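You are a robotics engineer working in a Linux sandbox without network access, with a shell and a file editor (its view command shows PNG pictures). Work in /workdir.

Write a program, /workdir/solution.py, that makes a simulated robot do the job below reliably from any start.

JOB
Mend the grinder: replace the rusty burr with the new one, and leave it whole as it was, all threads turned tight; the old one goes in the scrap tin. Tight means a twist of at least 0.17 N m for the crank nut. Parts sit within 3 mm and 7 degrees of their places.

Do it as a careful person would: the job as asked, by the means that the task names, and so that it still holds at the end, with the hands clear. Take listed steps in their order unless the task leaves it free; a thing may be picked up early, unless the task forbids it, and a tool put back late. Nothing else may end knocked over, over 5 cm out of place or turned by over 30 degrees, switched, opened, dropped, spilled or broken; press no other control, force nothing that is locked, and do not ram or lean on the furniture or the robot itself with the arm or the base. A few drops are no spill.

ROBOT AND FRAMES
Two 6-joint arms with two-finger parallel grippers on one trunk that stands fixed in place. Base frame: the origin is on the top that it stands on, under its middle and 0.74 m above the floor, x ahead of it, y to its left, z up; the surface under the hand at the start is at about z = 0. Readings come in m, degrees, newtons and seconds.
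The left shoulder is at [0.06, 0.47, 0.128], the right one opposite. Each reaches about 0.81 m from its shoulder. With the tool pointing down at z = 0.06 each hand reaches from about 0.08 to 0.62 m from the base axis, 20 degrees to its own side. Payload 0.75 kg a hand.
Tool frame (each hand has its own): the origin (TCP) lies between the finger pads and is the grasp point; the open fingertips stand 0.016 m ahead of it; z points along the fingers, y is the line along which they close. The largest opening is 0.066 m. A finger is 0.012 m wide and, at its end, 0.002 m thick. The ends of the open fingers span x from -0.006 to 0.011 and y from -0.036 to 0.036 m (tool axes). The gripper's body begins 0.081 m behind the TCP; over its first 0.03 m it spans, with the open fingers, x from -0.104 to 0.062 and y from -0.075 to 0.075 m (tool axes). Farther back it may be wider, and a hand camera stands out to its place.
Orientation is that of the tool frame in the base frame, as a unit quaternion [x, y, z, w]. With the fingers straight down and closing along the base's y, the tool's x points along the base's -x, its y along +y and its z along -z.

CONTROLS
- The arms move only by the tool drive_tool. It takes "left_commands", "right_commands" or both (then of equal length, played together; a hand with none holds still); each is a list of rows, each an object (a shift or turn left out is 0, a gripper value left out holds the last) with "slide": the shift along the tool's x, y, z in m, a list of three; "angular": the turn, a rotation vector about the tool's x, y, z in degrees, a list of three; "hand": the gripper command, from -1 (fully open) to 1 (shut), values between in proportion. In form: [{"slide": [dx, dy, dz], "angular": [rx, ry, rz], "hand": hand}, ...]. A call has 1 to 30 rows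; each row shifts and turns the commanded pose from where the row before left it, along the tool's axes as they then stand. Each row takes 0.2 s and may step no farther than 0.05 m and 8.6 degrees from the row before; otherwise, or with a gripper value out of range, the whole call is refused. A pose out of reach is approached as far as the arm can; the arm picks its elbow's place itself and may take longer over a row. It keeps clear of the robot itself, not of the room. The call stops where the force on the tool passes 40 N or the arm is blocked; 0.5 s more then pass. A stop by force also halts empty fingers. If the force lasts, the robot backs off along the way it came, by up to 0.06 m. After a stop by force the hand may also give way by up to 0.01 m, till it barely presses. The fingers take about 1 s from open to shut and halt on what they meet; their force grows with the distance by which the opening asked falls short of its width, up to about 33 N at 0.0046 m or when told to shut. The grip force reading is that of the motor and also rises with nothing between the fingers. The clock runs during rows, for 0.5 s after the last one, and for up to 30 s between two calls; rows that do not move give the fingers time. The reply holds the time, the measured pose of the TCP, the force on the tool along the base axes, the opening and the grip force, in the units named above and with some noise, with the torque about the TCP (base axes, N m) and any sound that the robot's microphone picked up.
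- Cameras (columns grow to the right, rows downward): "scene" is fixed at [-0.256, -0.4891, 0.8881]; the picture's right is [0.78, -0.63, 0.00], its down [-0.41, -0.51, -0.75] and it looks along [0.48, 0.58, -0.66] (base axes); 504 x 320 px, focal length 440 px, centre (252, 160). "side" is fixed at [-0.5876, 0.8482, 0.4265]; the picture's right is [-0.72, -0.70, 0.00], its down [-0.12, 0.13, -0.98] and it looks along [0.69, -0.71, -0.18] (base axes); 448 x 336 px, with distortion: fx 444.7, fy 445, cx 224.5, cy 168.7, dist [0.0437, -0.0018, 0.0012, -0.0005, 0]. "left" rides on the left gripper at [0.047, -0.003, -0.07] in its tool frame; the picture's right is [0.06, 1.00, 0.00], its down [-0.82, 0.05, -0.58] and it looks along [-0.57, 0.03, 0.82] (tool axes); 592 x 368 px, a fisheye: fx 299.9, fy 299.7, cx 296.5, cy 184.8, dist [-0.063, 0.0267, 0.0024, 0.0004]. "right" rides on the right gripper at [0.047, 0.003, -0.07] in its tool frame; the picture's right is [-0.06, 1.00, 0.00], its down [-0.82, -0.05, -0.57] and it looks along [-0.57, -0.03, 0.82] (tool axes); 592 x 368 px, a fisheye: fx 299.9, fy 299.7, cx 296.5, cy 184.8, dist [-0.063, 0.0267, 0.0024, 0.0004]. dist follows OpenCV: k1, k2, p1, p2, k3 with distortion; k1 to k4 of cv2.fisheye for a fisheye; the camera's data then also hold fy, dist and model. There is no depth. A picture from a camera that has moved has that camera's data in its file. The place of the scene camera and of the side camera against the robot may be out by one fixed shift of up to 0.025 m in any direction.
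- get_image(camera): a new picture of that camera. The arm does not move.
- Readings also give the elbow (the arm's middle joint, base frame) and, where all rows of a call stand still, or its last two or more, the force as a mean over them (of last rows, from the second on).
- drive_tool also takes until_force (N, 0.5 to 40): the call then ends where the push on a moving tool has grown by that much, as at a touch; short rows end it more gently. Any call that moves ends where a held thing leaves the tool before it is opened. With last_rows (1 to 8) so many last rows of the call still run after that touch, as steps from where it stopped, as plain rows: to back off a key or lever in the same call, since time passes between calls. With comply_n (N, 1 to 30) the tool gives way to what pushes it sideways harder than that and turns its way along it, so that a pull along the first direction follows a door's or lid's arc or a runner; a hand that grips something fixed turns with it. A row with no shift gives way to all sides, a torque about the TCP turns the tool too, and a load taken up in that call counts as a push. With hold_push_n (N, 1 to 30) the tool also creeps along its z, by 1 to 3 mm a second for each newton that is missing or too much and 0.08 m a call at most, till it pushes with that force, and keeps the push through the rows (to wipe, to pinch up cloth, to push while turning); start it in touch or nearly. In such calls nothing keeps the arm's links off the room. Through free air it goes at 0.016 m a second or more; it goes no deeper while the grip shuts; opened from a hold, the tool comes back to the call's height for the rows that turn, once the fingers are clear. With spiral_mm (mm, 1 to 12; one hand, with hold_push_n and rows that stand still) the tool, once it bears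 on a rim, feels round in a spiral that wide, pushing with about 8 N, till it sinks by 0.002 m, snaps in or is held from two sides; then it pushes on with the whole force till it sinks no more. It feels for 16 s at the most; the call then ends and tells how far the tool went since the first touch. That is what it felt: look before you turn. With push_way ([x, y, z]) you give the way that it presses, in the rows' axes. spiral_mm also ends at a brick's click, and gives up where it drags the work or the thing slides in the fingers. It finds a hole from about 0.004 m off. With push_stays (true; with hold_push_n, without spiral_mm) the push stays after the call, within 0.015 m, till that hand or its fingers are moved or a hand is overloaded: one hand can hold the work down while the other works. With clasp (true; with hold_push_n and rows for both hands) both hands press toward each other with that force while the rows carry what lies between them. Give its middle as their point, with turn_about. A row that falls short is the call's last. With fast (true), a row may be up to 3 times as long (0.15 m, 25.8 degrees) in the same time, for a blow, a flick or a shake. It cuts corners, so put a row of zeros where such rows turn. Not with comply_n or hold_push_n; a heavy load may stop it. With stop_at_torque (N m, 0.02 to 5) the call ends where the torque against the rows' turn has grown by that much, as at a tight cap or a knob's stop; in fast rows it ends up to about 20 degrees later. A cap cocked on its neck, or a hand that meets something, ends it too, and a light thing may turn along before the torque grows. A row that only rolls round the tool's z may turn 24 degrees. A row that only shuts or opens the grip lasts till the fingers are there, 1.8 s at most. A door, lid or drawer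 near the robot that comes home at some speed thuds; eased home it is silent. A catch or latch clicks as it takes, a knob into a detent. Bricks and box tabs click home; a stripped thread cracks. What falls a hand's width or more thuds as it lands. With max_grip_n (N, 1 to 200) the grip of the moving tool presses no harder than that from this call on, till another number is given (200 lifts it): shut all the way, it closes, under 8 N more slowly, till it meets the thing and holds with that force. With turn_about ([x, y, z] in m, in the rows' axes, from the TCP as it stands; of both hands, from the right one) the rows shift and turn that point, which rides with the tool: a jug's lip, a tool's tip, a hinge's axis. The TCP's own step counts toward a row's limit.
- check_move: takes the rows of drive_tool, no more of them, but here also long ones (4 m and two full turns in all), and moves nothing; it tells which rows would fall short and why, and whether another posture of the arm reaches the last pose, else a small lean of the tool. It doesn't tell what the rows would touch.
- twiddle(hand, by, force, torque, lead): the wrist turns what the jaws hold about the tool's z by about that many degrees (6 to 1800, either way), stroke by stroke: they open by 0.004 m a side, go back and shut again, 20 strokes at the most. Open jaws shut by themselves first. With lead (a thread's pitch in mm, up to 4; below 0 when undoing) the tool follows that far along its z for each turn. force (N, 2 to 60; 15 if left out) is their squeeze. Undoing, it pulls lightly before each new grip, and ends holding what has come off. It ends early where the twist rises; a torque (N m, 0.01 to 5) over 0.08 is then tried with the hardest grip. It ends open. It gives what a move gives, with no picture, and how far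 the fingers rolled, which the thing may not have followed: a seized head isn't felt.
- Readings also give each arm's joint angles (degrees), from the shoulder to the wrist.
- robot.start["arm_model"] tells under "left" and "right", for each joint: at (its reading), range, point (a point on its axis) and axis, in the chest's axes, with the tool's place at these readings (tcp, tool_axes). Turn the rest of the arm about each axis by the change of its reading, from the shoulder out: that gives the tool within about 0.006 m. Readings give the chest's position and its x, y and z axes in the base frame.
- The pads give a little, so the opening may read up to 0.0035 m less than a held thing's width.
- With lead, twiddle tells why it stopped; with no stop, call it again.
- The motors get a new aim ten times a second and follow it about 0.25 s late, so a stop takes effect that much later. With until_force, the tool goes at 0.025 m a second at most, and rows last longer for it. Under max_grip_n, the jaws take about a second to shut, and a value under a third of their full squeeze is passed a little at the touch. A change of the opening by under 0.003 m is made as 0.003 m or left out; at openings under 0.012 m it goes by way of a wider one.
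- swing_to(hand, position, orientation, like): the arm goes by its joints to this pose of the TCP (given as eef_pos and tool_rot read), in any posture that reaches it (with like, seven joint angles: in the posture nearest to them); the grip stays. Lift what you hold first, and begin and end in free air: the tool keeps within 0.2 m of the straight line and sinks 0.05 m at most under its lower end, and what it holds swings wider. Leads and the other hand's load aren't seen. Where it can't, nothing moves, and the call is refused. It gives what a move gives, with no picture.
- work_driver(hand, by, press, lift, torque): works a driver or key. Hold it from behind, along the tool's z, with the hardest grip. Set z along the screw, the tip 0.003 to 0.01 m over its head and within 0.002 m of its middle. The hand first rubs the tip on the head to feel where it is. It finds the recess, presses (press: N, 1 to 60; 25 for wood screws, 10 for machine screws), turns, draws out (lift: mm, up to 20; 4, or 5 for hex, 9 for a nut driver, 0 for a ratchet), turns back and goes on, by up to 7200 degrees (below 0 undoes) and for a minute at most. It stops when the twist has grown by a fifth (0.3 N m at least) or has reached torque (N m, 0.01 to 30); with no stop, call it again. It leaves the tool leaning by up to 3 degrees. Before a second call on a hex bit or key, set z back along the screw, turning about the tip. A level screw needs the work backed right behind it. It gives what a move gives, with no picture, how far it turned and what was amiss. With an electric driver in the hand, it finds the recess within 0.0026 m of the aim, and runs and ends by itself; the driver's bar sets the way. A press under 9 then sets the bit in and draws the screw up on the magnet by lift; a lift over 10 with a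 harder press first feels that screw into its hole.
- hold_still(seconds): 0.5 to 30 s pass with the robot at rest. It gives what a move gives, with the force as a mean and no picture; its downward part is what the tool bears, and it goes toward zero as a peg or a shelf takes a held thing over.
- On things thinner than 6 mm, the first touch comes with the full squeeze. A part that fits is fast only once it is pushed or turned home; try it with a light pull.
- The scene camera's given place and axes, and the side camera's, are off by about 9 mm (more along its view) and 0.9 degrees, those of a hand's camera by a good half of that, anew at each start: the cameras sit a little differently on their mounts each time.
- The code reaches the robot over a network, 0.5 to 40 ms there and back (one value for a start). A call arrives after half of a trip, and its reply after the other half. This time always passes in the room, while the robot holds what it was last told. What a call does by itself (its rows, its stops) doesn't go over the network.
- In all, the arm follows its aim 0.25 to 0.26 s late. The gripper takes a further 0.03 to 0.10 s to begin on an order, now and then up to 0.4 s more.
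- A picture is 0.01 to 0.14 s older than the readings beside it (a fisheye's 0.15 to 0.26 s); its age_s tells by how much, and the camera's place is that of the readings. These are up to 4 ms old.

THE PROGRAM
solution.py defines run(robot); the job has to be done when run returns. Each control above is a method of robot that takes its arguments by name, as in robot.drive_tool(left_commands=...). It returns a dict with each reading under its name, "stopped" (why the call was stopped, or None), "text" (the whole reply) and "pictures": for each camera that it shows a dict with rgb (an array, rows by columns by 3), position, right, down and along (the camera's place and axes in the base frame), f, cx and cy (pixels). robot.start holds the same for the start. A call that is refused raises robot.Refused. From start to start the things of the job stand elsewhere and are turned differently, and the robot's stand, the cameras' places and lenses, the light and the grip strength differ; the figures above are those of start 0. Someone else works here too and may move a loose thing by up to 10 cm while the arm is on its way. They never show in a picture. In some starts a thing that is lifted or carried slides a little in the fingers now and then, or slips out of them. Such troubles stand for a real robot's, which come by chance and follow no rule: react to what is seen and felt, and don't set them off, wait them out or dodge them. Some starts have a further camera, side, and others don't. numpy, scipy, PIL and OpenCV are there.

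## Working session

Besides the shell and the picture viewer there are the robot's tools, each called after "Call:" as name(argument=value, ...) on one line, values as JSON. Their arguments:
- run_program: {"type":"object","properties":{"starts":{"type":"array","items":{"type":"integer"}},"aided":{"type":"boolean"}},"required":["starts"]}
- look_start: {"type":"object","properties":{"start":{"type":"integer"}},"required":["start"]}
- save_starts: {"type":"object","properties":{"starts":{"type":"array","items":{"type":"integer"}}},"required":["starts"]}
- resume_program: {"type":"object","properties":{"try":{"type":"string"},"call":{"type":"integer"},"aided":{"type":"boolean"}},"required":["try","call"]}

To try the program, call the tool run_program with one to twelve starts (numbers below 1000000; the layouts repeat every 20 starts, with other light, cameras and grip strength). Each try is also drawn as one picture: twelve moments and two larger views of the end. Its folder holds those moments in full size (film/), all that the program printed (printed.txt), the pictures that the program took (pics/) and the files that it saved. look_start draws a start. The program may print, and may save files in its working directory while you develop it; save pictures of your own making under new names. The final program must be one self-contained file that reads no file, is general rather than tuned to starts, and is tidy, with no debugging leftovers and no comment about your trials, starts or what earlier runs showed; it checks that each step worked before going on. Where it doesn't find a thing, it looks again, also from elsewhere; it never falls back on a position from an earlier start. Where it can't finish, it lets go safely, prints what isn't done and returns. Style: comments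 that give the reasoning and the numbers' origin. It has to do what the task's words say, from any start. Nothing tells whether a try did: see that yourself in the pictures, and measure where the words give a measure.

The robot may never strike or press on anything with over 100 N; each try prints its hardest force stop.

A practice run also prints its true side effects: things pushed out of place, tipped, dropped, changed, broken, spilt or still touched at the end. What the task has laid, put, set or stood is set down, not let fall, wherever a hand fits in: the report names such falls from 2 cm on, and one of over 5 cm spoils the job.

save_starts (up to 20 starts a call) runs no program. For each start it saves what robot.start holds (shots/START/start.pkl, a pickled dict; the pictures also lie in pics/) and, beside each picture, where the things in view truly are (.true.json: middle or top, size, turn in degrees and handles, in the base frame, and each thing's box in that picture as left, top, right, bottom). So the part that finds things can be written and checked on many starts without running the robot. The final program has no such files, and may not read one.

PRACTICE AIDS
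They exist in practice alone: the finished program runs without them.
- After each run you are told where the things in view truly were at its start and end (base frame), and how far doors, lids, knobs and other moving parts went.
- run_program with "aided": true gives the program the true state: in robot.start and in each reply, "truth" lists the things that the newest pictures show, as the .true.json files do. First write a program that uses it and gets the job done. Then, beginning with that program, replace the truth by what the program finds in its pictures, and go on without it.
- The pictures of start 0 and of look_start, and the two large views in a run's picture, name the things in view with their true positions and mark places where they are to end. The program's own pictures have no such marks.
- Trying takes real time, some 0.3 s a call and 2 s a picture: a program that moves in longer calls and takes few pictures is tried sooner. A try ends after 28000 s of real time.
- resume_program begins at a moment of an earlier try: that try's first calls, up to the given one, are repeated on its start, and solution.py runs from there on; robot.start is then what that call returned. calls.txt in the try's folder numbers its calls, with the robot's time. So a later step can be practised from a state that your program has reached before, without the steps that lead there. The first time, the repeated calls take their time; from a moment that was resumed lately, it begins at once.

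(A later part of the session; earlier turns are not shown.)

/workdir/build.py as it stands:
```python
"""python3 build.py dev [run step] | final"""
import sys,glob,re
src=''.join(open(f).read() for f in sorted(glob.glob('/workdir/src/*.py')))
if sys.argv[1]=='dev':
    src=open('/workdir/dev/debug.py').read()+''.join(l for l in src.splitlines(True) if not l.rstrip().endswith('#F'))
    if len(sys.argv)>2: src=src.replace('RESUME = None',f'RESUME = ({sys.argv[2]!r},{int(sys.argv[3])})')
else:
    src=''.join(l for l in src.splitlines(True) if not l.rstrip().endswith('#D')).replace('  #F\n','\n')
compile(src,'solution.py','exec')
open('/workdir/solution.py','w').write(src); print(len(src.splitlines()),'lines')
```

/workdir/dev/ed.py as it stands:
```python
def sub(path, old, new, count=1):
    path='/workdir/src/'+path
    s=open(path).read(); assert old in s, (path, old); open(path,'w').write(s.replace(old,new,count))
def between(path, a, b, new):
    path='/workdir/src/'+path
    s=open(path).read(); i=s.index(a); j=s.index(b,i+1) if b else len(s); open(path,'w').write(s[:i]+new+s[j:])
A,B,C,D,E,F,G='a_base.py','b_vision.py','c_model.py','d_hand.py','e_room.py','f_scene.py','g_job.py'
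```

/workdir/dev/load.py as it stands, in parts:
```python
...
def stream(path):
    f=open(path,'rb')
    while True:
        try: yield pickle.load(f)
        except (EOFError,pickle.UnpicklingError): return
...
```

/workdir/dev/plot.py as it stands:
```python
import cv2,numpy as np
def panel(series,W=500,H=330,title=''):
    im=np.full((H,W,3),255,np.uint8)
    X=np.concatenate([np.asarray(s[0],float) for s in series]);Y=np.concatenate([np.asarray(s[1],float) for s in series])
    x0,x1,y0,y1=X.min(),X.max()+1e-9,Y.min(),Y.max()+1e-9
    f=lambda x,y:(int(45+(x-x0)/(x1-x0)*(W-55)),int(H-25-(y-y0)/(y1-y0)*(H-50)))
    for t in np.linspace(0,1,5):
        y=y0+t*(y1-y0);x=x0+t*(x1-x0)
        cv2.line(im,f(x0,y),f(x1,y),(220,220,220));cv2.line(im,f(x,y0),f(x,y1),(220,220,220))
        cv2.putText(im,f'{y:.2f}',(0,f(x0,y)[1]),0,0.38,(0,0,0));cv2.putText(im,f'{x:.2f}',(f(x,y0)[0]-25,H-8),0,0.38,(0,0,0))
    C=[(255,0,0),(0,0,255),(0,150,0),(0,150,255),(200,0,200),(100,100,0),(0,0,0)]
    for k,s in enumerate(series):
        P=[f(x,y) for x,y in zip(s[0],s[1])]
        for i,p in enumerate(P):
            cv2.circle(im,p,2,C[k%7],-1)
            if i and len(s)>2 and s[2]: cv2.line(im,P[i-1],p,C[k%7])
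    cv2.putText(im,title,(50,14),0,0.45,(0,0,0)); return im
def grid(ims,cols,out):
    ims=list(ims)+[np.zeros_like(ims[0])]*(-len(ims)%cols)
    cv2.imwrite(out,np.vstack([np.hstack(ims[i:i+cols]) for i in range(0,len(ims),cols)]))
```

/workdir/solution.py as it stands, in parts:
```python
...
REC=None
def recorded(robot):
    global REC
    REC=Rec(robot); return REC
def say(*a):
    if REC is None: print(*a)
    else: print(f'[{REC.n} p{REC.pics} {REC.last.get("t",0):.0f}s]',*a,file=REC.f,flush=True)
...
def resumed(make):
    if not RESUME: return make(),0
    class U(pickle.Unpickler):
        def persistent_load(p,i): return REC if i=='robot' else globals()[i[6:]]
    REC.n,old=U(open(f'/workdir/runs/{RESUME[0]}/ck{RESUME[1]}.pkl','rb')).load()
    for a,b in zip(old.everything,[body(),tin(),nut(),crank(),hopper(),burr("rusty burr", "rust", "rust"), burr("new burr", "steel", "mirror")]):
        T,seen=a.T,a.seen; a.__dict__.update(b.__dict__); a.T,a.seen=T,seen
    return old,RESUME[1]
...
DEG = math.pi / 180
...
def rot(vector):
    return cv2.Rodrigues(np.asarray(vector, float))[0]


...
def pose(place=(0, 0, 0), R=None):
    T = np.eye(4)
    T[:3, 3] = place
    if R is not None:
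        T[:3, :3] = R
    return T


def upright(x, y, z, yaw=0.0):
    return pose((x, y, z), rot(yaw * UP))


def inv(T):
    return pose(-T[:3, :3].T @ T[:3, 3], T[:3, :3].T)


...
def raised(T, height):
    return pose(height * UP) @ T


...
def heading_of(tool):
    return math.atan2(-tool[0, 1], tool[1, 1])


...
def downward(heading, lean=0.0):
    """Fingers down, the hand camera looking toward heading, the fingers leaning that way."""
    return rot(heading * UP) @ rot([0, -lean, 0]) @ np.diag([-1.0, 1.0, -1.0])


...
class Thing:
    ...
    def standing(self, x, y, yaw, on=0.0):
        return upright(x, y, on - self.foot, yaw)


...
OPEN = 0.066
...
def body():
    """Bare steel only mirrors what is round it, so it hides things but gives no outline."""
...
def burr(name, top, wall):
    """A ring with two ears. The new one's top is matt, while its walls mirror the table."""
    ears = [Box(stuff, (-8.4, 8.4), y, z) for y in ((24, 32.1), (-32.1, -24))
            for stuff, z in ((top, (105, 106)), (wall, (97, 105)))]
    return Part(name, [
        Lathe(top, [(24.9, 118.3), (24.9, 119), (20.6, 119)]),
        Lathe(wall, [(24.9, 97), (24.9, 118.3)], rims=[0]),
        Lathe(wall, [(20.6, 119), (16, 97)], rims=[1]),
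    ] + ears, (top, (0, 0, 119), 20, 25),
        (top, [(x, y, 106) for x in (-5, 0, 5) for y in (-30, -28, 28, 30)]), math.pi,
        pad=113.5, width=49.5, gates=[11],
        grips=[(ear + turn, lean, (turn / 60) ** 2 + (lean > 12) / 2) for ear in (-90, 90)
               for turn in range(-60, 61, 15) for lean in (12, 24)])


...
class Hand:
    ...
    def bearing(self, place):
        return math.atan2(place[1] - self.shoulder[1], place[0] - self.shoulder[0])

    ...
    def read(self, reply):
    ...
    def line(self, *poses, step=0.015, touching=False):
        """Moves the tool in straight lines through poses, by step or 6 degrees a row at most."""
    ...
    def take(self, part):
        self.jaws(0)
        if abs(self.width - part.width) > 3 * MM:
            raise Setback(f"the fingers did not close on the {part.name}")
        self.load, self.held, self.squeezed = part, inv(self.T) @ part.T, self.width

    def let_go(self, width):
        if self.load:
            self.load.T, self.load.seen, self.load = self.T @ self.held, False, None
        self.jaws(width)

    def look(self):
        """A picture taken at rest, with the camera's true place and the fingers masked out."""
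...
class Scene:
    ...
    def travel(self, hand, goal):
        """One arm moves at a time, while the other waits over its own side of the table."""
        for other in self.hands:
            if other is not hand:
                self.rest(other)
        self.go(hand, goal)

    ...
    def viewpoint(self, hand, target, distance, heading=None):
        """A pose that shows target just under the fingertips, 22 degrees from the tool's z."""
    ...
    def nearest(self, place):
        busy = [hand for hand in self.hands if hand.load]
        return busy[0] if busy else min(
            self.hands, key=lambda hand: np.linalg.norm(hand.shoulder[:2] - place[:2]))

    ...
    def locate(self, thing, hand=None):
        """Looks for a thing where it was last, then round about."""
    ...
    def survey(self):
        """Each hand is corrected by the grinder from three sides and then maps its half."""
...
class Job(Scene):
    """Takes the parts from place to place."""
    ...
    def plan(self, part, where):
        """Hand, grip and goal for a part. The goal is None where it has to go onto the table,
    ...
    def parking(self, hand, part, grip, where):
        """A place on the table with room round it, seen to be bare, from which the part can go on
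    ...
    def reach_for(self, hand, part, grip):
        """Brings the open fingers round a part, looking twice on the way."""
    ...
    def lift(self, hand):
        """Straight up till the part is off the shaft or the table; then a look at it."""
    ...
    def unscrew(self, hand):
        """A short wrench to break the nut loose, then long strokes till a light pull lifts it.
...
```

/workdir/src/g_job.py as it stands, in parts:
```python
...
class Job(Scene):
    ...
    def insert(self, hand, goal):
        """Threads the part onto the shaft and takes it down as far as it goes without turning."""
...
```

View /workdir/v/b.png

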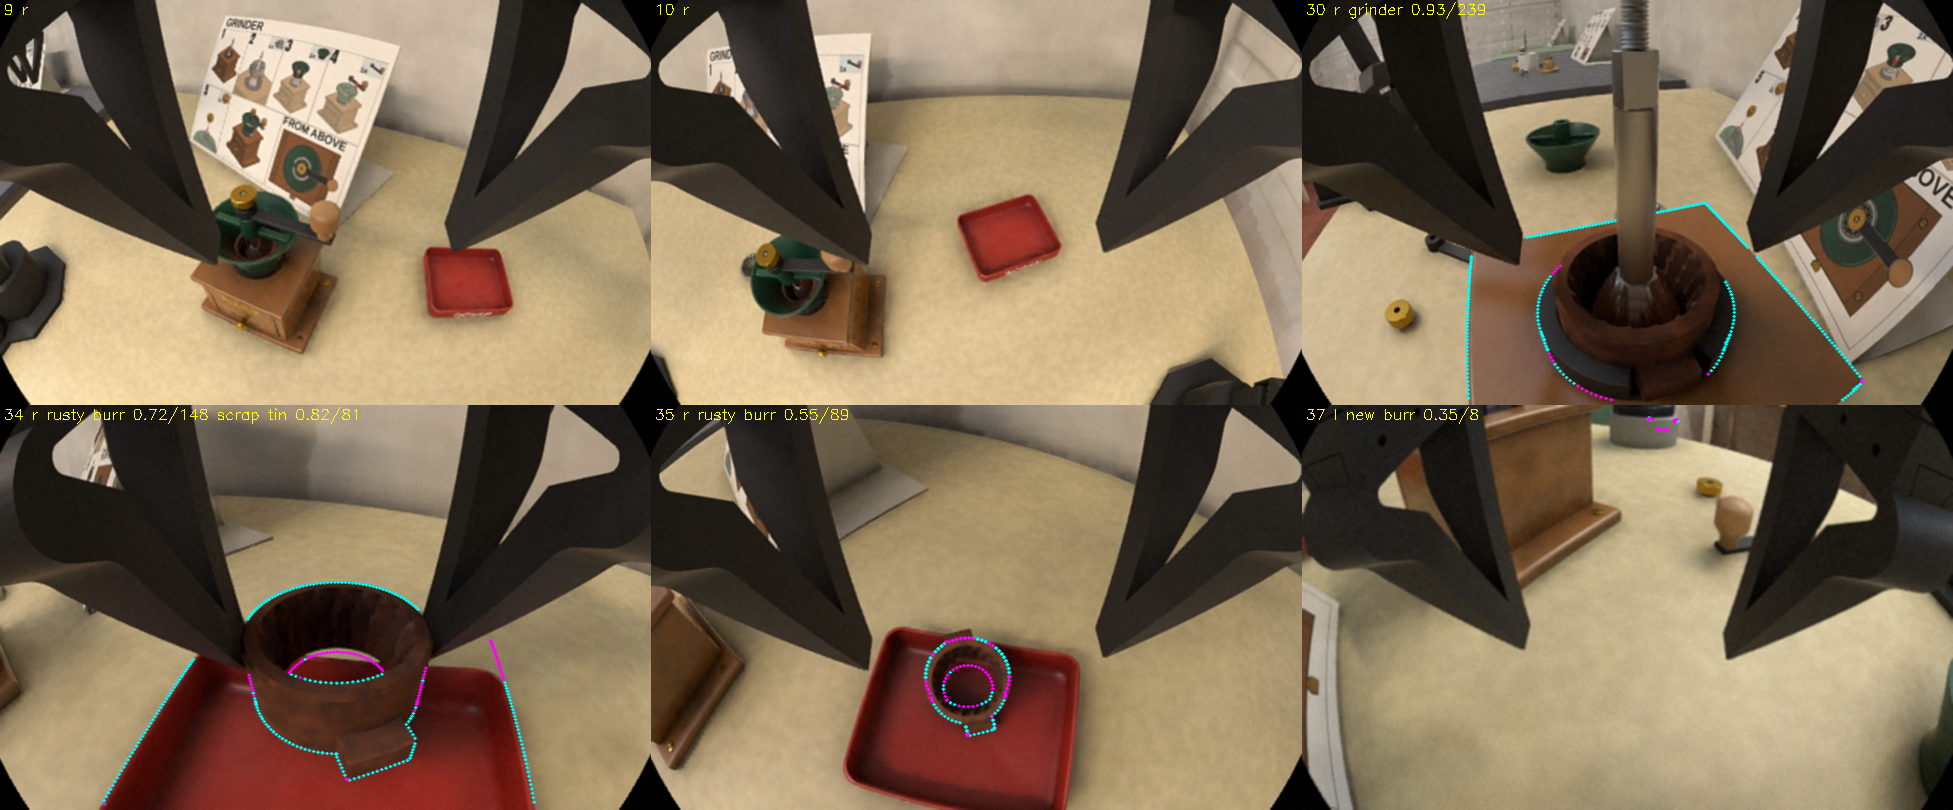

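View /workdir/v/a.png

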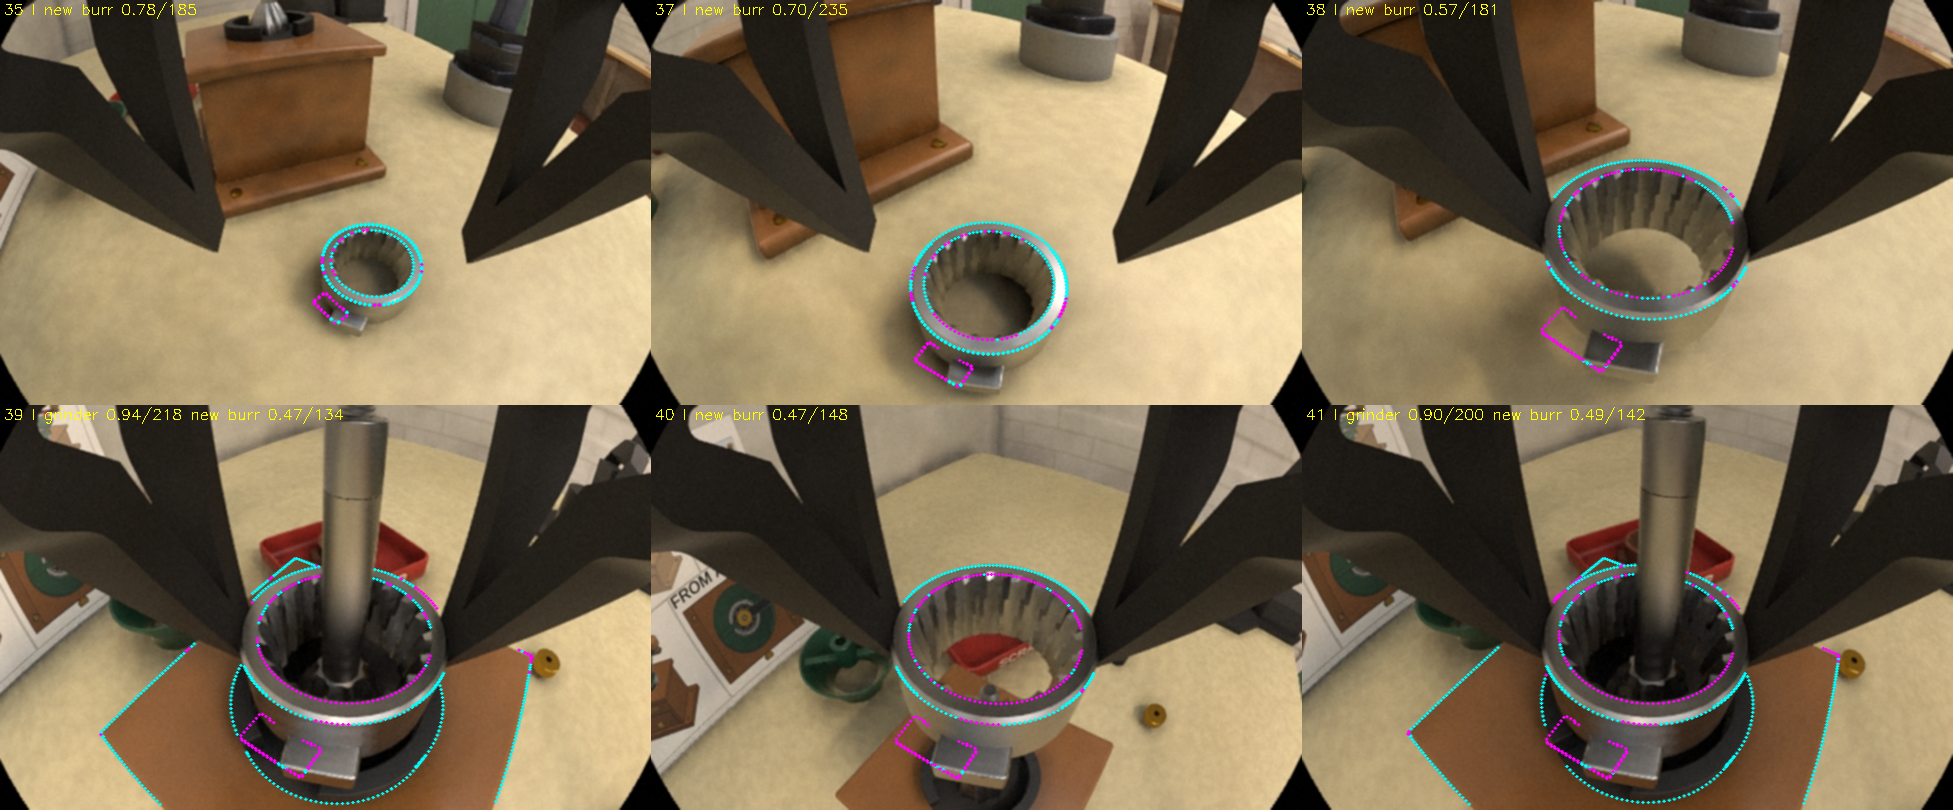

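```bash
cd /workdir && cat > /tmp/sl.py <<'EOF'
import sys; sys.path.insert(0,'/workdir/dev')
from load import *
for run in ['013_start0','016_start0','022_start8']:
    L=list(stream(f'/workdir/runs/{run}/log.pkl'))
    for i,(n,k,r) in enumerate(L):
        if 'left the tool' in (r.get('stopped') or ''):
            side='left' if 'left hand' in r['stopped'] else 'right'
            print(run,i,r['stopped'][:40],'before',L[i-1][2][side+'_eef_pos'],'at',r[side+'_eef_pos'],r[side+'_gripper_width'])
            for t in r.get('truth') or []:
                if 'burr' in t['name'] or 'hopper' in t['name']: print('    ',t)
L=list(stream('/workdir/runs/022_start5/log.pkl'))
for i in range(183,189): print(i,L[i][0],L[i][2]['t'],L[i][2]['right_gripper_width'],L[i][2]['right_wrist_force'],L[i][2].get('stopped'))
m=L[0][2]['arm_model']['left']; print(m['range']); print(L[0][2]['arm_model']['right']['range'])
EOF
python3 /tmp/sl.py; grep -v -e creep -e stroke -e 'bite at' -e calibrate runs/022_start11/out.txt | cut -c1-190 | sed -n '/put the crank back/,$p' | head -40; sed -n '/screw the crank nut/,$p' runs/022_start5/out.txt | cut -c1-190 | head -50
```

```text
[295 p43 458s] ===== put the crank back
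[295 p43 458s] checkpoint 7 call 295
[295 p43 458s] plan crank seat left 0.03 turn -90 lean 12 direct
[299 p44 464s]   note crank at [ 90.9 121.   14. ] yaw 32.0 tilt 0.0 | truth@299 [ 95. 116.  20.] yaw 32.0 tilt 0
[302 p45 467s]   note crank at [ 91.3 122.6  17.6] yaw 31.9 tilt 0.0 | truth@302 [ 95. 116.  20.] yaw 32.0 tilt 0
[308 p45 473s]   at grip [ 0.65 -0.8   0.14 -0.06  0.17  0.48]
[312 p46 476s]   weigh crank [-0.84 -3.62  0.34  0.31 -0.59 -2.16] 0.96 248
[316 p47 487s]   weigh crank [-0.06 -0.05  0.11 -0.16  0.17 -0.03] 0.95 246
[318 p47 489s]   over gate [ 0.12  0.14 28.15  0.09  0.36  0.03] at [289.6  12.4 217.1] yaw -0.4 tilt 0.4 | truth@318 [296.   9. 218.] yaw 0.0 tilt 1
[327 p47 498s]     wiggle 0.8 0 [ 0.69 -0.99 10.09 -0.19  0.15 -0.03] [ 2.  -5.2 10.5]
[328 p47 502s]     wiggle 0.8 3 [ 0.98 -1.09 10.12 -0.36 -0.34  1.19] [ 3.  -5.  11.3]
[329 p47 505s]     wiggle 0.8 -3 [ 0.6  -0.37 10.12 -0.35 -0.   -1.53] [-0.9 -3.3  8.5]
[330 p47 508s]     wiggle 1.6 0 [ 1.24 -0.82 10.09 -0.22  0.04 -0.15] [ 2.4 -5.2 11.2]
[331 p47 512s]     wiggle 1.6 3 [ 1.29 -0.4  10.06  0.01 -0.23  2.84] [ 2.9 -5.2 12.1]
[332 p47 515s]     wiggle 1.6 -3 [ 1.01 -0.49 10.1  -0.16  0.07 -3.32] [ 0.3 -3.1 11. ]
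[333 p47 518s]     wiggle 2.6 0 [ 1.52 -1.05 10.15  0.08 -0.03 -0.22] [ 3.8 -9.   4.4]
[334 p47 521s]     wiggle 2.6 3 [ 1.53 -0.93 10.09 -0.18  0.07  4.89] [ 4.2 -9.3  6.7]
[335 p47 525s]     wiggle 2.6 -3 [ 1.15 -2.01 10.11 -0.23  0.1  -5.05] [ 4.8 -9.1  5.4]
[335 p47 525s] SETBACK the crank does not go on
[340 p48 529s]   weigh crank [-0.01 -0.   -0.02  0.01  0.31 -0.11] 0.94 244
[343 p49 532s]   weigh crank [-0.13 -0.   -0.05 -0.07  0.13 -0.  ] 0.96 248
[344 p49 533s]   over gate [ 0.12  0.01 28.59  0.17 -0.06 -0.16] at [289.5  12.3 217.5] yaw -0.5 tilt 0.2 | truth@344 [296.   9. 219.] yaw 0.0 tilt 1
[359 p49 544s]   home [-0.59 -0.52 -1.31  0.42 -0.03 -0.26] at [288.7  11.8 187.4] yaw -0.6 tilt 0.4 | truth@359 [295.   8. 188.] yaw 0.0 tilt 2
[365 p50 550s]   mounted crank [-0.33  0.18  0.7   3.87 -0.9  -0.12] 0.96 at [288.8  11.2 186.8] yaw -0.5 tilt 4.0 | truth@365 [295.   7. 187.] yaw 0.0 tilt 4
[365 p50 550s] ===== screw the crank nut tight
[365 p50 550s] checkpoint 8 call 365
[365 p50 550s] plan crank nut seat left 0.08 turn 0 lean 0 direct
[369 p51 556s]   note crank nut at [351.3 257.6   1.8] yaw -66.2 tilt 0.0 | truth@369 [363. 253.   7.] yaw 66.0 tilt 0
[372 p52 559s]   note crank nut at [352.1 257.    1.6] yaw -66.2 tilt 0.0 | truth@372 [363. 253.   7.] yaw 66.0 tilt 0
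[378 p52 564s]   at grip [ 0.19 -0.47  3.12 -0.15 -0.27 -0.04]
[382 p53 568s]   weigh crank nut [ 1.43 -0.6  -3.22 -0.01 -1.42  0.27] 0.82 32
[386 p54 579s]   weigh crank nut [ 0.23 -0.13 -0.23  0.03 -0.27  0.04] 0.97 38
[390 p54 582s]   over gate [ 0.54 -0.18 17.76 -0.31 -0.22 -0.07] at [290.1  54.2 205.7] yaw -60.5 tilt 0.4 | truth@390 [296.  50. 207.] yaw 73.0 tilt 2
[397 p54 587s]   home [-0.13 -0.16  5.43 -0.    0.16 -0.12] at [289.3  54.3 193.4] yaw -60.5 tilt 0.2 | truth@397 [295.  50. 194.] yaw 74.0 tilt 0
[444 p54 717s]   stopped: stopped in row 11 (left hand): the torque grew by the amount asked; the commanded pose is now the measured one
[455 p54 729s]   tight 0.12 [0.   0.15 0.2  0.16 0.23 0.26 0.32] 0.0235
[461 p55 735s]   mounted crank nut [-0.2   0.22 -0.32 -0.4  -1.21  0.  ] 0.78 at [289.4  54.6 187.7] yaw -0.4 tilt 1.3 | truth@461 [295.  50. 189.] yaw 72.0 tilt 0
[462 p55 740s] END 0 740.0
[366 p54 560s] ===== screw the crank nut tight
[366 p54 560s] checkpoint 8 call 366
[366 p54 560s] plan crank nut seat left 0.09 turn 0 lean 0 direct
[370 p55 565s]   note crank nut at [130.1 160.1   3.9] yaw -77.2 tilt 0.0 | truth@370 [135. 158.   7.] yaw 56.0 tilt 0
[373 p56 568s]   note crank nut at [130.1 160.4   3.8] yaw -77.2 tilt 0.0 | truth@373 [135. 158.   7.] yaw 56.0 tilt 0
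[377 p56 573s]   at grip [ 0.2   0.5   1.52  0.05 -0.04  0.31]
[382 p57 577s]   weigh crank nut [ 1.07 -4.03  7.38 -0.03  2.24  2.72] 0.91 32
[386 p58 588s]   calibrate left [-0.69 -0.29  0.17  0.15  0.9  -0.18] 0.95 253
[386 p58 588s]   weigh crank nut [-0.09 -0.22  0.21  0.11 -0.33  0.09] 1.0 35
[391 p58 591s]   over gate [ 0.51  0.52 16.28  0.    0.06 -0.07] at [290.9  51.6 204.3] yaw -60.5 tilt 0.1 | truth@391 [296.  50. 205.] yaw 78.0 tilt 2
[392 p58 592s]     creep 14.3 [ 0.69 -0.58 14.2   0.01  0.15 -0.1 ] [0.1 0.3 0.2]
[393 p58 593s]     creep 12.3 [ 0.66 -0.69 13.56  0.1   0.09 -0.12] [ 2.5 -4.6  8.4]
[394 p58 594s]     creep 10.3 [ 0.58 -0.53 13.65 -0.23 -0.11 -0.2 ] [ 6.1 -8.1 10. ]
[395 p58 597s]     wiggle 0.8 0 [ 0.52 -1.41 13.42 -0.48 -0.09  0.23] [ 4.2 -7.6 14.6]
[396 p58 600s]     wiggle 0.8 3 [ 0.1  -0.92 13.32 -0.16 -0.2   1.36] [-2.8  3.3  4.8]
[397 p58 604s]     wiggle 0.8 -3 [-0.76 -1.51 13.42 -0.33  0.02 -1.29] [ 3.1 -5.7 14.8]
[398 p58 607s]     wiggle 1.6 0 [ 0.04 -1.87 13.53 -0.56 -0.25  0.06] [ 4.9 -9.3  9.6]
[399 p58 610s]     wiggle 1.6 3 [-0.12  0.16  7.59  0.74  0.43  3.2 ] [ 2.  -4.4  2.2]
[400 p58 611s]     creep 5.6 [-0.4   0.53  5.93  0.76  0.3   1.38] [ 3.8 -7.7  5.7]
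[401 p58 612s]     creep 3.6 [-0.5   0.72  5.86  0.06 -0.03  0.05] [ 2.  -6.5  5.6]
[402 p58 612s]     creep 1.6 [-0.57  0.69  5.77 -0.13 -0.15 -0.09] [-1.1  1.  14.3]
[402 p58 612s]   home [-0.57  0.69  5.77 -0.13 -0.15 -0.09] at [289.9  51.7 193.8] yaw -60.5 tilt 0.2 | truth@402 [295.  50. 194.] yaw 78.0 tilt 0
[403 p58 618s]   stroke 4 -160 0.13 0.0231
[408 p58 625s]   bite at 5.5 [ -0.55   0.54 204.46] 0.0238
[410 p58 636s]   stroke 160 -159 0.07 0.0238
[414 p58 643s]   bite at 4.7 [ -0.56  -0.27 203.72] 0.0233
[416 p58 654s]   stroke 160 -159 0.09 0.0233
[420 p58 661s]   bite at 3.8 [ -0.48   0.18 202.51] 0.0233
[422 p58 673s]   stroke 160 -159 0.15 0.0233
[426 p58 680s]   bite at 2.9 [ -0.56  -0.15 200.96] 0.0238
[428 p58 692s]   stroke 160 -159 0.1 0.0238
[432 p58 698s]   bite at 2.0 [ -0.4   -0.19 200.78] 0.0231
[434 p58 710s]   stroke 160 -159 0.14 0.0231
[438 p58 716s]   bite at 1.1 [ -0.33  -1.05 199.87] 0.0235
[440 p58 729s]   stroke 160 -159 0.11 0.0233
[444 p58 736s]   bite at 0.2 [ -0.42  -0.48 199.01] 0.0238
[445 p58 741s]   stopped: stopped in row 12 (left hand): the torque grew by the amount asked; the commanded pose is now the measured one
[446 p58 742s]   stroke 161 78 -0.03 0.0231
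[452 p58 748s]   bite at 0.0 [  0.55  -0.71 201.23] 0.0235
[457 p58 753s]   tight 0.11 [0.   0.13 0.17 0.19 0.29 0.35] 0.0235
[463 p59 759s]   calibrate left [-0.39  0.37  0.4   0.28  0.69  0.11] 0.91 274
[463 p59 759s]   mounted crank nut [-0.14  0.25 -0.38 -0.77  0.67  0.  ] 0.81 at [290.7  51.3 187.6] yaw -0.4 tilt 1.0 | truth@463 [295.  50. 189.] yaw 80.0 tilt 0
[464 p59 764s] END 0 764.3Traceback (most recent call last):
  File "/tmp/sl.py", line 5, in <module>
    for i,(n,k,r) in enumerate(L):
          ^^^^^^^
ValueError: too many values to unpack (expected 3)
```

```bash
cd /workdir && sed -i "s/\['013_start0','016_start0','022_start8'\]/['016_start0','022_start8']/" /tmp/sl.py && python3 /tmp/sl.py; grep -n -i -e slip -e 'left the tool' runs/01[345]_start0/*.txt | cut -c1-200 | head; sed -n '/put the crank back/,/SETBACK/p' runs/022_start11/out.txt | grep creep | cut -c1-150; cat runs/022_start8/printed.txt | head -5
```

```text
runs/013_start0/out.txt:9:[205] lift 261.4 [ 0.17  0.56  1.06  0.   -0.24 -0.27] -28 0.0097 [-0.3  1.9  0. ] stopped in row 10 (left hand): the held thing left the tool;
[319 p47 490s]     creep 26.1 [-0.11  0.19 25.23  0.11  0.47  0.1 ] [ 3.2 -7.4  1.7]
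[320 p47 490s]     creep 24.1 [ 0.89 -0.1  24.59 -0.01  0.16  0.15] [ 3.6 -6.1  2.4]
[321 p47 491s]     creep 22.1 [ 0.5  -0.08 18.12  0.04  0.36  0.  ] [ 6.  -9.9  2.8]
[322 p47 492s]     creep 20.1 [ 0.42 -0.11 18.11  0.03  0.12 -0.09] [  6.6 -10.9   1.6]
[324 p47 493s]     creep 10.7 [-0.11  0.07 10.6   0.27  0.05 -0.04] [-2.6  3.4 -1.5]
[325 p47 494s]     creep 8.7 [-0.1   0.06 10.37  0.31  0.09 -0.04] [-0.6  1.6  0.9]
[326 p47 495s]     creep 6.7 [ 0.72 -0.93 10.17  0.07 -0.15  0.08] [ 1.1 -1.4  6.7]
Trying again: the hopper slipped out of the fingers.
Trying again: the new burr slipped out of the fingers.
Trying again: the left hand has no clear way to [ 0.13 -0.03  0.1 ].
Trying again: the left hand has no clear way to [ 0.13 -0.03  0.1 ].
Trying again: the left hand has no clear way to [ 0.13 -0.03  0.1 ].Traceback (most recent call last):
  File "/tmp/sl.py", line 8, in <module>
    print(run,i,r['stopped'][:40],'before',L[i-1][2][side+'_eef_pos'],'at',r[side+'_eef_pos'],r[side+'_gripper_width'])
                                           ~~~~~~~~~^^^^^^^^^^^^^^^^^
KeyError: 'left_eef_pos'
```

```bash
cd /workdir && sed -i "s/L\[i-1\]\[2\]\[side+'_eef_pos'\]/L[i-2][2].get(side+'_eef_pos')/" /tmp/sl.py && python3 /tmp/sl.py; sed -n 1,14p runs/013_start0/out.txt | cut -c1-160
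```

```text
016_start0 235 stopped in row 8 (left hand): the held t before [0.1844, 0.2519, 0.0552] at [0.1927, 0.2285, 0.1069] 0.0
022_start8 161 stopped in row 16 (left hand): the held  before None at [0.3334, 0.4241, 0.106] 0.0
     {'name': 'new burr', 'centre': [0.279, 0.257, 0.011], 'size': [0.064, 0.05, 0.022], 'yaw': 103.0, 'tilt': 0, 'foot_top_z': [0.0, 0.022]}
     {'name': 'grinder hopper', 'centre': [0.305, 0.406, 0.037], 'size': [0.101, 0.101, 0.062], 'yaw': -15.0, 'tilt': 11, 'foot_top_z': [-0.005, 0.08]}
     {'name': 'rusty burr', 'centre': [0.295, 0.1, 0.108], 'size': [0.064, 0.05, 0.022], 'yaw': -90.0, 'tilt': 0, 'foot_top_z': [0.097, 0.119]}
022_start8 245 stopped in row 8 (left hand): the held t before [0.282, 0.2568, 0.053] at [0.282, 0.2579, 0.1605] 0.0
     {'name': 'new burr', 'centre': [0.201, 0.222, 0.011], 'size': [0.064, 0.05, 0.022], 'yaw': 89.0, 'tilt': 0, 'foot_top_z': [0.0, 0.022]}
     {'name': 'grinder hopper', 'centre': [0.303, 0.4, 0.031], 'size': [0.101, 0.101, 0.062], 'yaw': -13.0, 'tilt': 0, 'foot_top_z': [0.0, 0.062]}
     {'name': 'rusty burr', 'centre': [0.189, -0.214, 0.015], 'size': [0.064, 0.05, 0.022], 'yaw': -125.0, 'tilt': 0, 'foot_top_z': [0.004, 0.026]}
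183 drive_tool 323.4 0.066 [0.1, -1.2, 2.3] None
184 drive_tool 324.1 0.066 [-4.1, -8.4, -1.6] None
185 drive_tool 329.6 0.0546 [-4.7, -6.6, 1.4] None
186 drive_tool 330.4 0.0546 [0.1, 3.4, 2.3] None
187 drive_tool 331.3 0.0656 [-1.1, -1.7, -1.3] None
188 drive_tool 333.0 0.0656 [0.5, 1.1, -5.0] None
[[-175.0, 175.0], [-104.0, 70.0], [0.0, 0.0], [2.0, 178.0], [-175.0, 175.0], [-105.0, 126.0], [-175.0, 175.0]]
[[-175.0, 175.0], [-104.0, 70.0], [0.0, 0.0], [2.0, 178.0], [-175.0, 175.0], [-105.0, 126.0], [-175.0, 175.0]]
[195] obs [ 0.2  -0.02  0.3  -0.01  0.12  0.18] 0.67 178
[196] shut 252.9 [-0.22 -0.15 -1.38  0.19  0.05 -0.01] -28 0.0493 [-0.8  1.7  2.2] 
[199] lift 255.2 [ 0.21 -0.36 -0.38  0.51  0.18  0.09] -28 0.0493 [-1.2  1.3 -5.5] 
[200] truth [('rusty burr', ([0.245, 0.1, 0.114], -90.0, 0))]
[201] lift 256.3 [ 0.13 -0.18 -4.34  0.71  0.21  0.07] -28 0.0493 [-0.2 -0.6 -6.1] 
[202] truth [('rusty burr', ([0.245, 0.1, 0.117], -90.0, 1))]
[203] lift 258.1 [-0.99  0.04 -3.82  0.35  0.29 -0.07] -28 0.0493 [ 1.4 -1.5 -4.8] 
[204] truth [('rusty burr', ([0.244, 0.1, 0.131], -90.0, 0))]
[205] lift 261.4 [ 0.17  0.56  1.06  0.   -0.24 -0.27] -28 0.0097 [-0.3  1.9  0. ] stopped in row 10 (left hand): the held thing left the tool;
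[206] truth [('rusty burr', ([0.245, 0.101, 0.108], -88.0, 0))]
```

```bash
cd /workdir && python3 - <<'EOF'
import sys; sys.path.insert(0,'/workdir/dev')
from ed import *
sub(C,'pad=113.5, width=49.5','pad=114.3, width=49.5')
EOF
cat > dev/exp_drop.py <<'EOF'


def run(robot):
    robot = recorded(robot)
    job, first = resumed(lambda: Job(robot))
    rng = np.random.default_rng(int(abs(robot.start['left_eef_pos'][0]*1e4+robot.start['right_eef_pos'][1]*1e5)))
    job.survey()
    data = open('data.pkl', 'wb')
    TN = {'crank': 'grinder crank', 'hopper': 'grinder hopper'}
    def shoot(hand, part, tag):
        hand.read(robot.hold_still(seconds=0.5))
        r = robot.get_image(camera=hand.side)
        pickle.dump(dict(part=part.name, tag=tag, pic=r['pictures'][hand.side], cam=hand.T @ hand.eye, eye=hand.eye, width=hand.width,
                         truth=dict(REC.truth), body=job.body.T, side=hand.side, leaflet=job.room.leaflet), data); data.flush()
    for part in (job.nut, job.crank, job.hopper, job.old, job.new):
        try:
            if part is job.new: job.locate(part)
            hand, grip, goal = job.plan(part, "table")
            try: spare = job.parking(hand, part, grip, "table")
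            except Trouble:
                spare = part.standing(0.3, 0.33 * np.sign(hand.shoulder[1]), hand.bearing((0.3, 0.33 * np.sign(hand.shoulder[1]))) - heading_of(grip))
            job.reach_for(hand, part, grip)
            if part is job.nut: job.unscrew(hand)
            else: hand.take(part)
            job.lift(hand)
            T = raised(spare @ inv(hand.held), rng.uniform(0.07, 0.12))
            job.travel(hand, T)
            lean, side = rng.uniform(0, 50) * DEG, rng.uniform(-35, 35) * DEG
            T2 = pose(T[:3, 3], downward(hand.bearing(T[:3, 3]), lean) @ rot([side, 0, 0]))
            hand.line(T2)
            hand.let_go(OPEN)
            hand.line(raised(T, 0.05))
            hand.look()
            name = TN.get(part.name, part.name)
            for k, (d, turn) in enumerate(((0.3, 0), (0.22, 40), (0.16, -30), (0.12, 0))):
                t = REC.truth[name]; c = np.array(t['centre'])
                part.T = upright(*c, 0) @ inv(part.middle); part.seen = False
                h = job.nearest(c)
                V = job.viewpoint(h, c, d, h.bearing(c) + turn * DEG)
                if V is not None:
                    job.travel(h, V); shoot(h, part, k)
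            say('DROP', part.name, REC.truth[name], spare[:2, 3])
        except Trouble as e:
            say('TROUBLE', part.name, e)
            for h in job.hands:
                if h.load: h.let_go(OPEN)
EOF
python3 build.py dev && cat dev/exp_drop.py >> solution.py
```

```text
1778 lines
```

Call:
run_program(starts=[2,3,4,5,7,9,10,11,13,14,15,17], aided=true)

```text
start 2: the program ran to its end; ended at 470 s after 241 calls; force stops 0; side effects: burr rusty was dropped, not set down; picture: runs/023_start2/film.png
truly, at the start (base frame, m): new burr middle [0.257, 0.276, 0.011], turned 43.0 degrees; grinder hopper middle [0.195, 0.0, 0.138], turned -90.0 degrees; grinder crank middle [0.195, -0.042, 0.189], turned -90.0 degrees; crank nut middle [0.195, 0.0, 0.188], turned -90.0 degrees; rusty burr middle [0.195, 0.0, 0.108], turned -90.0 degrees; scrap tin top [0.273, -0.288, 0.004], turned -51.0 degrees; grinder drawer middle [0.177, 0.0, 0.028], slid to 0.0 (shut 0.0, open 0.065); scrap tin middle [0.273, -0.288, 0.013], turned -51.0 degrees; leaflet middle [0.536, -0.053, 0.133], turned -96.0 degrees
truly, at the end (base frame, m): 
truly, parts that move: grinder drawer slides from 0 (shut) to 65 (open) mm: 0 at the start, 0 to 0 on the way, 0 at the end

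start 3: the program ran to its end; ended at 454 s after 259 calls; force stops 0; side effects: burr rusty was dropped, not set down; picture: runs/023_start3/film.png
truly, at the start (base frame, m): new burr middle [0.124, -0.052, 0.011], turned -66.0 degrees; grinder hopper middle [0.195, 0.1, 0.138], turned -90.0 degrees; grinder crank middle [0.195, 0.058, 0.189], turned -90.0 degrees; crank nut middle [0.195, 0.1, 0.188], turned -90.0 degrees; rusty burr middle [0.195, 0.1, 0.108], turned -90.0 degrees; scrap tin top [0.121, -0.204, 0.004], turned -119.0 degrees; leaflet middle [0.402, -0.009, 0.133], turned -91.0 degrees; scrap tin middle [0.121, -0.204, 0.013], turned -119.0 degrees; grinder drawer middle [0.177, 0.1, 0.028], slid to 0.0 (shut 0.0, open 0.065)
truly, at the end (base frame, m): 
truly, parts that move: grinder drawer slides from 0 (shut) to 65 (open) mm: 0 at the start, 0 to 0 on the way, 0 at the end

start 4: the program ran to its end; ended at 397 s after 234 calls; force stops 0; side effects: none; picture: runs/023_start4/film.png
truly, at the start (base frame, m): new burr middle [0.196, 0.165, 0.011], turned -137.0 degrees; grinder hopper middle [0.245, 0.0, 0.138], turned -90.0 degrees; grinder crank middle [0.245, -0.042, 0.189], turned -90.0 degrees; crank nut middle [0.245, 0.0, 0.188], turned -90.0 degrees; rusty burr middle [0.245, 0.0, 0.108], turned -90.0 degrees; scrap tin top [0.132, -0.24, 0.004], turned -128.0 degrees; grinder drawer middle [0.227, 0.0, 0.028], slid to 0.0 (shut 0.0, open 0.065); scrap tin middle [0.132, -0.24, 0.013], turned -128.0 degrees; leaflet middle [0.551, 0.066, 0.133], turned -92.0 degrees
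truly, at the end (base frame, m): new burr middle [0.124, 0.197, 0.011], turned -138.0 degrees; grinder hopper middle [0.311, 0.303, 0.031], turned -36.0 degrees; grinder crank middle [0.277, 0.146, 0.014], turned -45.0 degrees; crank nut middle [0.737, 0.37, 0.01], turned -7.0 degrees; rusty burr middle [0.423, 0.116, 0.011], turned 33.0 degrees; scrap tin top [0.132, -0.24, 0.004], turned -128.0 degrees; grinder drawer middle [0.227, 0.0, 0.028], slid to 0.0 (shut 0.0, open 0.065); leaflet middle [0.551, 0.066, 0.133], turned -92.0 degrees; scrap tin middle [0.132, -0.24, 0.013], turned -128.0 degrees
truly, parts that move: grinder drawer slides from 0 (shut) to 65 (open) mm: 0 at the start, 0 to 0 on the way, 0 at the end

start 5: the program ran to its end; ended at 467 s after 275 calls; force stops 0; side effects: none; picture: runs/023_start5/film.png
truly, at the start (base frame, m): new burr middle [0.359, 0.216, 0.011], turned 31.0 degrees; grinder hopper middle [0.295, 0.05, 0.138], turned -90.0 degrees; grinder crank middle [0.295, 0.008, 0.189], turned -90.0 degrees; crank nut middle [0.295, 0.05, 0.188], turned -90.0 degrees; rusty burr middle [0.295, 0.05, 0.108], turned -90.0 degrees; scrap tin top [0.41, -0.21, 0.004], turned -73.0 degrees; scrap tin middle [0.41, -0.21, 0.013], turned -73.0 degrees
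truly, at the end (base frame, m): new burr middle [0.363, 0.253, 0.011], turned 50.0 degrees; grinder hopper middle [0.269, 0.423, 0.033], turned 31.0 degrees; grinder crank middle [0.089, 0.206, 0.014], turned -36.0 degrees; crank nut middle [0.096, 0.091, 0.007], turned -36.0 degrees; rusty burr middle [0.2, 0.056, 0.025], turned -147.0 degrees; scrap tin top [0.41, -0.21, 0.004], turned -73.0 degrees; leaflet middle [0.59, 0.185, 0.133], turned -107.0 degrees; grinder drawer middle [0.277, 0.05, 0.028], slid to 0.0 (shut 0.0, open 0.065); scrap tin middle [0.41, -0.21, 0.013], turned -73.0 degrees
truly, parts that move: grinder drawer slides from 0 (shut) to 65 (open) mm: 0 at the start, 0 to 0 on the way, 0 at the end

start 7: the program ran to its end; ended at 469 s after 264 calls; force stops 0; side effects: burr rusty was dropped, not set down; picture: runs/023_start7/film.png
truly, at the start (base frame, m): new burr middle [0.385, 0.011, 0.011], turned -174.0 degrees; grinder hopper middle [0.245, -0.05, 0.138], turned -90.0 degrees; grinder crank middle [0.245, -0.092, 0.189], turned -90.0 degrees; crank nut middle [0.245, -0.05, 0.188], turned -90.0 degrees; rusty burr middle [0.245, -0.05, 0.108], turned -90.0 degrees; scrap tin top [0.388, -0.254, 0.004], turned -89.0 degrees; scrap tin middle [0.388, -0.254, 0.013], turned -89.0 degrees; grinder drawer middle [0.227, -0.05, 0.028], slid to 0.0 (shut 0.0, open 0.065)
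truly, at the end (base frame, m): 
truly, parts that move: grinder drawer slides from 0 (shut) to 65 (open) mm: 0 at the start, 0 to 0 on the way, 0 at the end

start 9: the program ran to its end; ended at 435 s after 260 calls; force stops 0; side effects: burr rusty was dropped, not set down; picture: runs/023_start9/film.png
truly, at the start (base frame, m): new burr middle [0.225, 0.262, 0.011], turned 99.0 degrees; grinder hopper middle [0.245, 0.0, 0.138], turned -90.0 degrees; grinder crank middle [0.245, -0.042, 0.189], turned -90.0 degrees; crank nut middle [0.245, 0.0, 0.188], turned -90.0 degrees; rusty burr middle [0.245, 0.0, 0.108], turned -90.0 degrees; scrap tin top [0.32, -0.222, 0.004], turned -79.0 degrees; grinder drawer middle [0.227, 0.0, 0.028], slid to 0.0 (shut 0.0, open 0.065); scrap tin middle [0.32, -0.222, 0.013], turned -79.0 degrees; leaflet middle [0.551, 0.001, 0.133], turned -75.0 degrees
truly, at the end (base frame, m): new burr middle [0.409, 0.319, 0.011], turned 131.0 degrees; grinder hopper middle [0.541, 0.184, 0.034], turned 99.0 degrees; grinder crank middle [0.133, 0.185, 0.014], turned 10.0 degrees; crank nut middle [0.404, 0.108, 0.013], turned 13.0 degrees; rusty burr middle [0.296, 0.154, 0.011], turned -160.0 degrees; scrap tin top [0.32, -0.222, 0.004], turned -79.0 degrees; leaflet middle [0.553, -0.003, 0.133], turned -75.0 degrees; grinder drawer middle [0.227, 0.0, 0.028], slid to 0.0 (shut 0.0, open 0.065); scrap tin middle [0.32, -0.222, 0.013], turned -79.0 degrees
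truly, parts that move: grinder drawer slides from 0 (shut) to 65 (open) mm: 0 at the start, 0 to 0 on the way, 0 at the end

start 10: the program ran to its end; ended at 449 s after 267 calls; force stops 0; side effects: burr rusty was dropped, not set down; picture: runs/023_start10/film.png
truly, at the start (base frame, m): new burr middle [0.238, 0.152, 0.011], turned -138.0 degrees; grinder hopper middle [0.245, 0.0, 0.138], turned -90.0 degrees; grinder crank middle [0.245, -0.042, 0.189], turned -90.0 degrees; crank nut middle [0.245, 0.0, 0.188], turned -90.0 degrees; rusty burr middle [0.245, 0.0, 0.108], turned -90.0 degrees; scrap tin top [0.344, -0.18, 0.004], turned -114.0 degrees; grinder drawer middle [0.227, 0.0, 0.028], slid to 0.0 (shut 0.0, open 0.065); scrap tin middle [0.344, -0.18, 0.013], turned -114.0 degrees
truly, at the end (base frame, m): new burr middle [0.383, 0.099, 0.011], turned -171.0 degrees; grinder hopper middle [0.123, -0.147, 0.033], turned 36.0 degrees; grinder crank middle [0.077, -0.106, 0.014], turned -164.0 degrees; crank nut middle [0.185, -0.108, 0.013], turned -157.0 degrees; rusty burr middle [0.395, -0.063, 0.011], turned 150.0 degrees; scrap tin top [0.344, -0.18, 0.004], turned -114.0 degrees; grinder drawer middle [0.227, 0.0, 0.028], slid to 0.0 (shut 0.0, open 0.065); leaflet middle [0.609, 0.132, 0.133], turned -92.0 degrees; scrap tin middle [0.344, -0.18, 0.013], turned -114.0 degrees
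truly, parts that move: grinder drawer slides from 0 (shut) to 65 (open) mm: 0 at the start, 0 to 0 on the way, 0 at the end

start 11: the program ran to its end; ended at 453 s after 271 calls; force stops 0; side effects: none; picture: runs/023_start11/film.png
truly, at the start (base frame, m): new burr middle [0.219, 0.198, 0.011], turned -88.0 degrees; grinder hopper middle [0.295, 0.05, 0.138], turned -90.0 degrees; grinder crank middle [0.295, 0.008, 0.189], turned -90.0 degrees; crank nut middle [0.295, 0.05, 0.188], turned -90.0 degrees; rusty burr middle [0.295, 0.05, 0.108], turned -90.0 degrees; scrap tin top [0.404, -0.145, 0.004], turned -123.0 degrees; grinder drawer middle [0.277, 0.05, 0.028], slid to 0.0 (shut 0.0, open 0.065); leaflet middle [0.532, 0.181, 0.133], turned -99.0 degrees
truly, at the end (base frame, m): new burr middle [0.365, 0.169, 0.011], turned 132.0 degrees; grinder hopper middle [0.42, 0.225, 0.033], turned 144.0 degrees; grinder crank middle [0.155, 0.133, 0.014], turned -26.0 degrees; crank nut middle [0.44, 0.264, 0.01], turned 108.0 degrees; rusty burr middle [0.146, -0.034, 0.011], turned 128.0 degrees; scrap tin top [0.404, -0.145, 0.004], turned -123.0 degrees; grinder drawer middle [0.277, 0.05, 0.028], slid to 0.0 (shut 0.0, open 0.065); leaflet middle [0.558, 0.175, 0.133], turned -102.0 degrees; scrap tin middle [0.404, -0.145, 0.013], turned -123.0 degrees
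truly, parts that move: grinder drawer slides from 0 (shut) to 65 (open) mm: 0 at the start, 0 to 0 on the way, 0 at the end

start 13: the program ran to its end; ended at 504 s after 273 calls; force stops 0; side effects: burr rusty was dropped, not set down; picture: runs/023_start13/film.png
truly, at the start (base frame, m): new burr middle [0.354, 0.114, 0.011], turned 16.0 degrees; grinder hopper middle [0.245, 0.0, 0.138], turned -90.0 degrees; grinder crank middle [0.245, -0.042, 0.189], turned -90.0 degrees; crank nut middle [0.245, 0.0, 0.188], turned -90.0 degrees; rusty burr middle [0.245, 0.0, 0.108], turned -90.0 degrees; scrap tin top [0.298, -0.256, 0.004], turned -54.0 degrees; grinder drawer middle [0.227, 0.0, 0.028], slid to 0.0 (shut 0.0, open 0.065); scrap tin middle [0.298, -0.256, 0.013], turned -54.0 degrees; leaflet middle [0.587, -0.075, 0.133], turned -93.0 degrees
truly, at the end (base frame, m): 
truly, parts that move: grinder drawer slides from 0 (shut) to 65 (open) mm: 0 at the start, 0 to 0 on the way, 0 at the end

start 14: the program ran to its end; ended at 446 s after 266 calls; force stops 0; side effects: burr rusty was dropped, not set down; picture: runs/023_start14/film.png
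truly, at the start (base frame, m): new burr middle [0.19, 0.18, 0.011], turned -51.0 degrees; grinder hopper middle [0.295, 0.05, 0.138], turned -90.0 degrees; grinder crank middle [0.295, 0.008, 0.189], turned -90.0 degrees; crank nut middle [0.295, 0.05, 0.188], turned -90.0 degrees; rusty burr middle [0.295, 0.05, 0.108], turned -90.0 degrees; scrap tin top [0.23, -0.226, 0.004], turned -70.0 degrees; grinder drawer middle [0.277, 0.05, 0.028], slid to 0.0 (shut 0.0, open 0.065); scrap tin middle [0.23, -0.226, 0.013], turned -70.0 degrees
truly, at the end (base frame, m): new burr middle [0.111, 0.116, 0.011], turned -173.0 degrees; grinder hopper middle [0.522, 0.318, 0.031], turned -45.0 degrees; grinder crank middle [0.335, 0.192, 0.014], turned -6.0 degrees; crank nut middle [0.316, -0.091, 0.007], turned -70.0 degrees; rusty burr middle [0.485, 0.147, 0.011], turned 33.0 degrees; scrap tin top [0.23, -0.226, 0.004], turned -70.0 degrees; grinder drawer middle [0.277, 0.05, 0.028], slid to 0.0 (shut 0.0, open 0.065); scrap tin middle [0.23, -0.226, 0.013], turned -70.0 degrees
truly, parts that move: grinder drawer slides from 0 (shut) to 65 (open) mm: 0 at the start, 0 to 0 on the way, 0 at the end

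start 15: the program ran to its end; ended at 435 s after 249 calls; force stops 0; side effects: burr rusty was dropped, not set down; picture: runs/023_start15/film.png
truly, at the start (base frame, m): new burr middle [0.309, 0.208, 0.011], turned -171.0 degrees; grinder hopper middle [0.295, 0.05, 0.138], turned -90.0 degrees; grinder crank middle [0.295, 0.008, 0.189], turned -90.0 degrees; crank nut middle [0.295, 0.05, 0.188], turned -90.0 degrees; rusty burr middle [0.295, 0.05, 0.108], turned -90.0 degrees; scrap tin top [0.288, -0.215, 0.004], turned -114.0 degrees; scrap tin middle [0.288, -0.215, 0.013], turned -114.0 degrees
truly, at the end (base frame, m): 
truly, parts that move: grinder drawer slides from 0 (shut) to 65 (open) mm: 0 at the start, 0 to 0 on the way, 0 at the end

start 17: the program ran to its end; ended at 442 s after 251 calls; force stops 0; side effects: none; picture: runs/023_start17/film.png
truly, at the start (base frame, m): new burr middle [0.239, 0.185, 0.011], turned -93.0 degrees; grinder hopper middle [0.295, -0.05, 0.138], turned -90.0 degrees; grinder crank middle [0.295, -0.092, 0.189], turned -90.0 degrees; crank nut middle [0.295, -0.05, 0.188], turned -90.0 degrees; rusty burr middle [0.295, -0.05, 0.108], turned -90.0 degrees; scrap tin top [0.252, -0.255, 0.004], turned -81.0 degrees; scrap tin middle [0.252, -0.255, 0.013], turned -81.0 degrees; grinder drawer middle [0.277, -0.05, 0.028], slid to 0.0 (shut 0.0, open 0.065)
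truly, at the end (base frame, m): new burr middle [0.41, 0.059, 0.011], turned -164.0 degrees; grinder hopper middle [0.402, -0.484, 0.031], turned 125.0 degrees; grinder crank middle [0.134, -0.104, 0.014], turned -91.0 degrees; crank nut middle [0.203, 0.035, 0.007], turned -109.0 degrees; rusty burr middle [0.294, -0.051, 0.108], turned -89.0 degrees; scrap tin top [0.252, -0.255, 0.004], turned -81.0 degrees; grinder drawer middle [0.277, -0.05, 0.028], slid to 0.0 (shut 0.0, open 0.065); leaflet middle [0.589, -0.028, 0.133], turned -103.0 degrees; scrap tin middle [0.252, -0.255, 0.013], turned -81.0 degrees
truly, parts that move: grinder drawer slides from 0 (shut) to 65 (open) mm: 0 at the start, 0 to 0 on the way, 0 at the end
```

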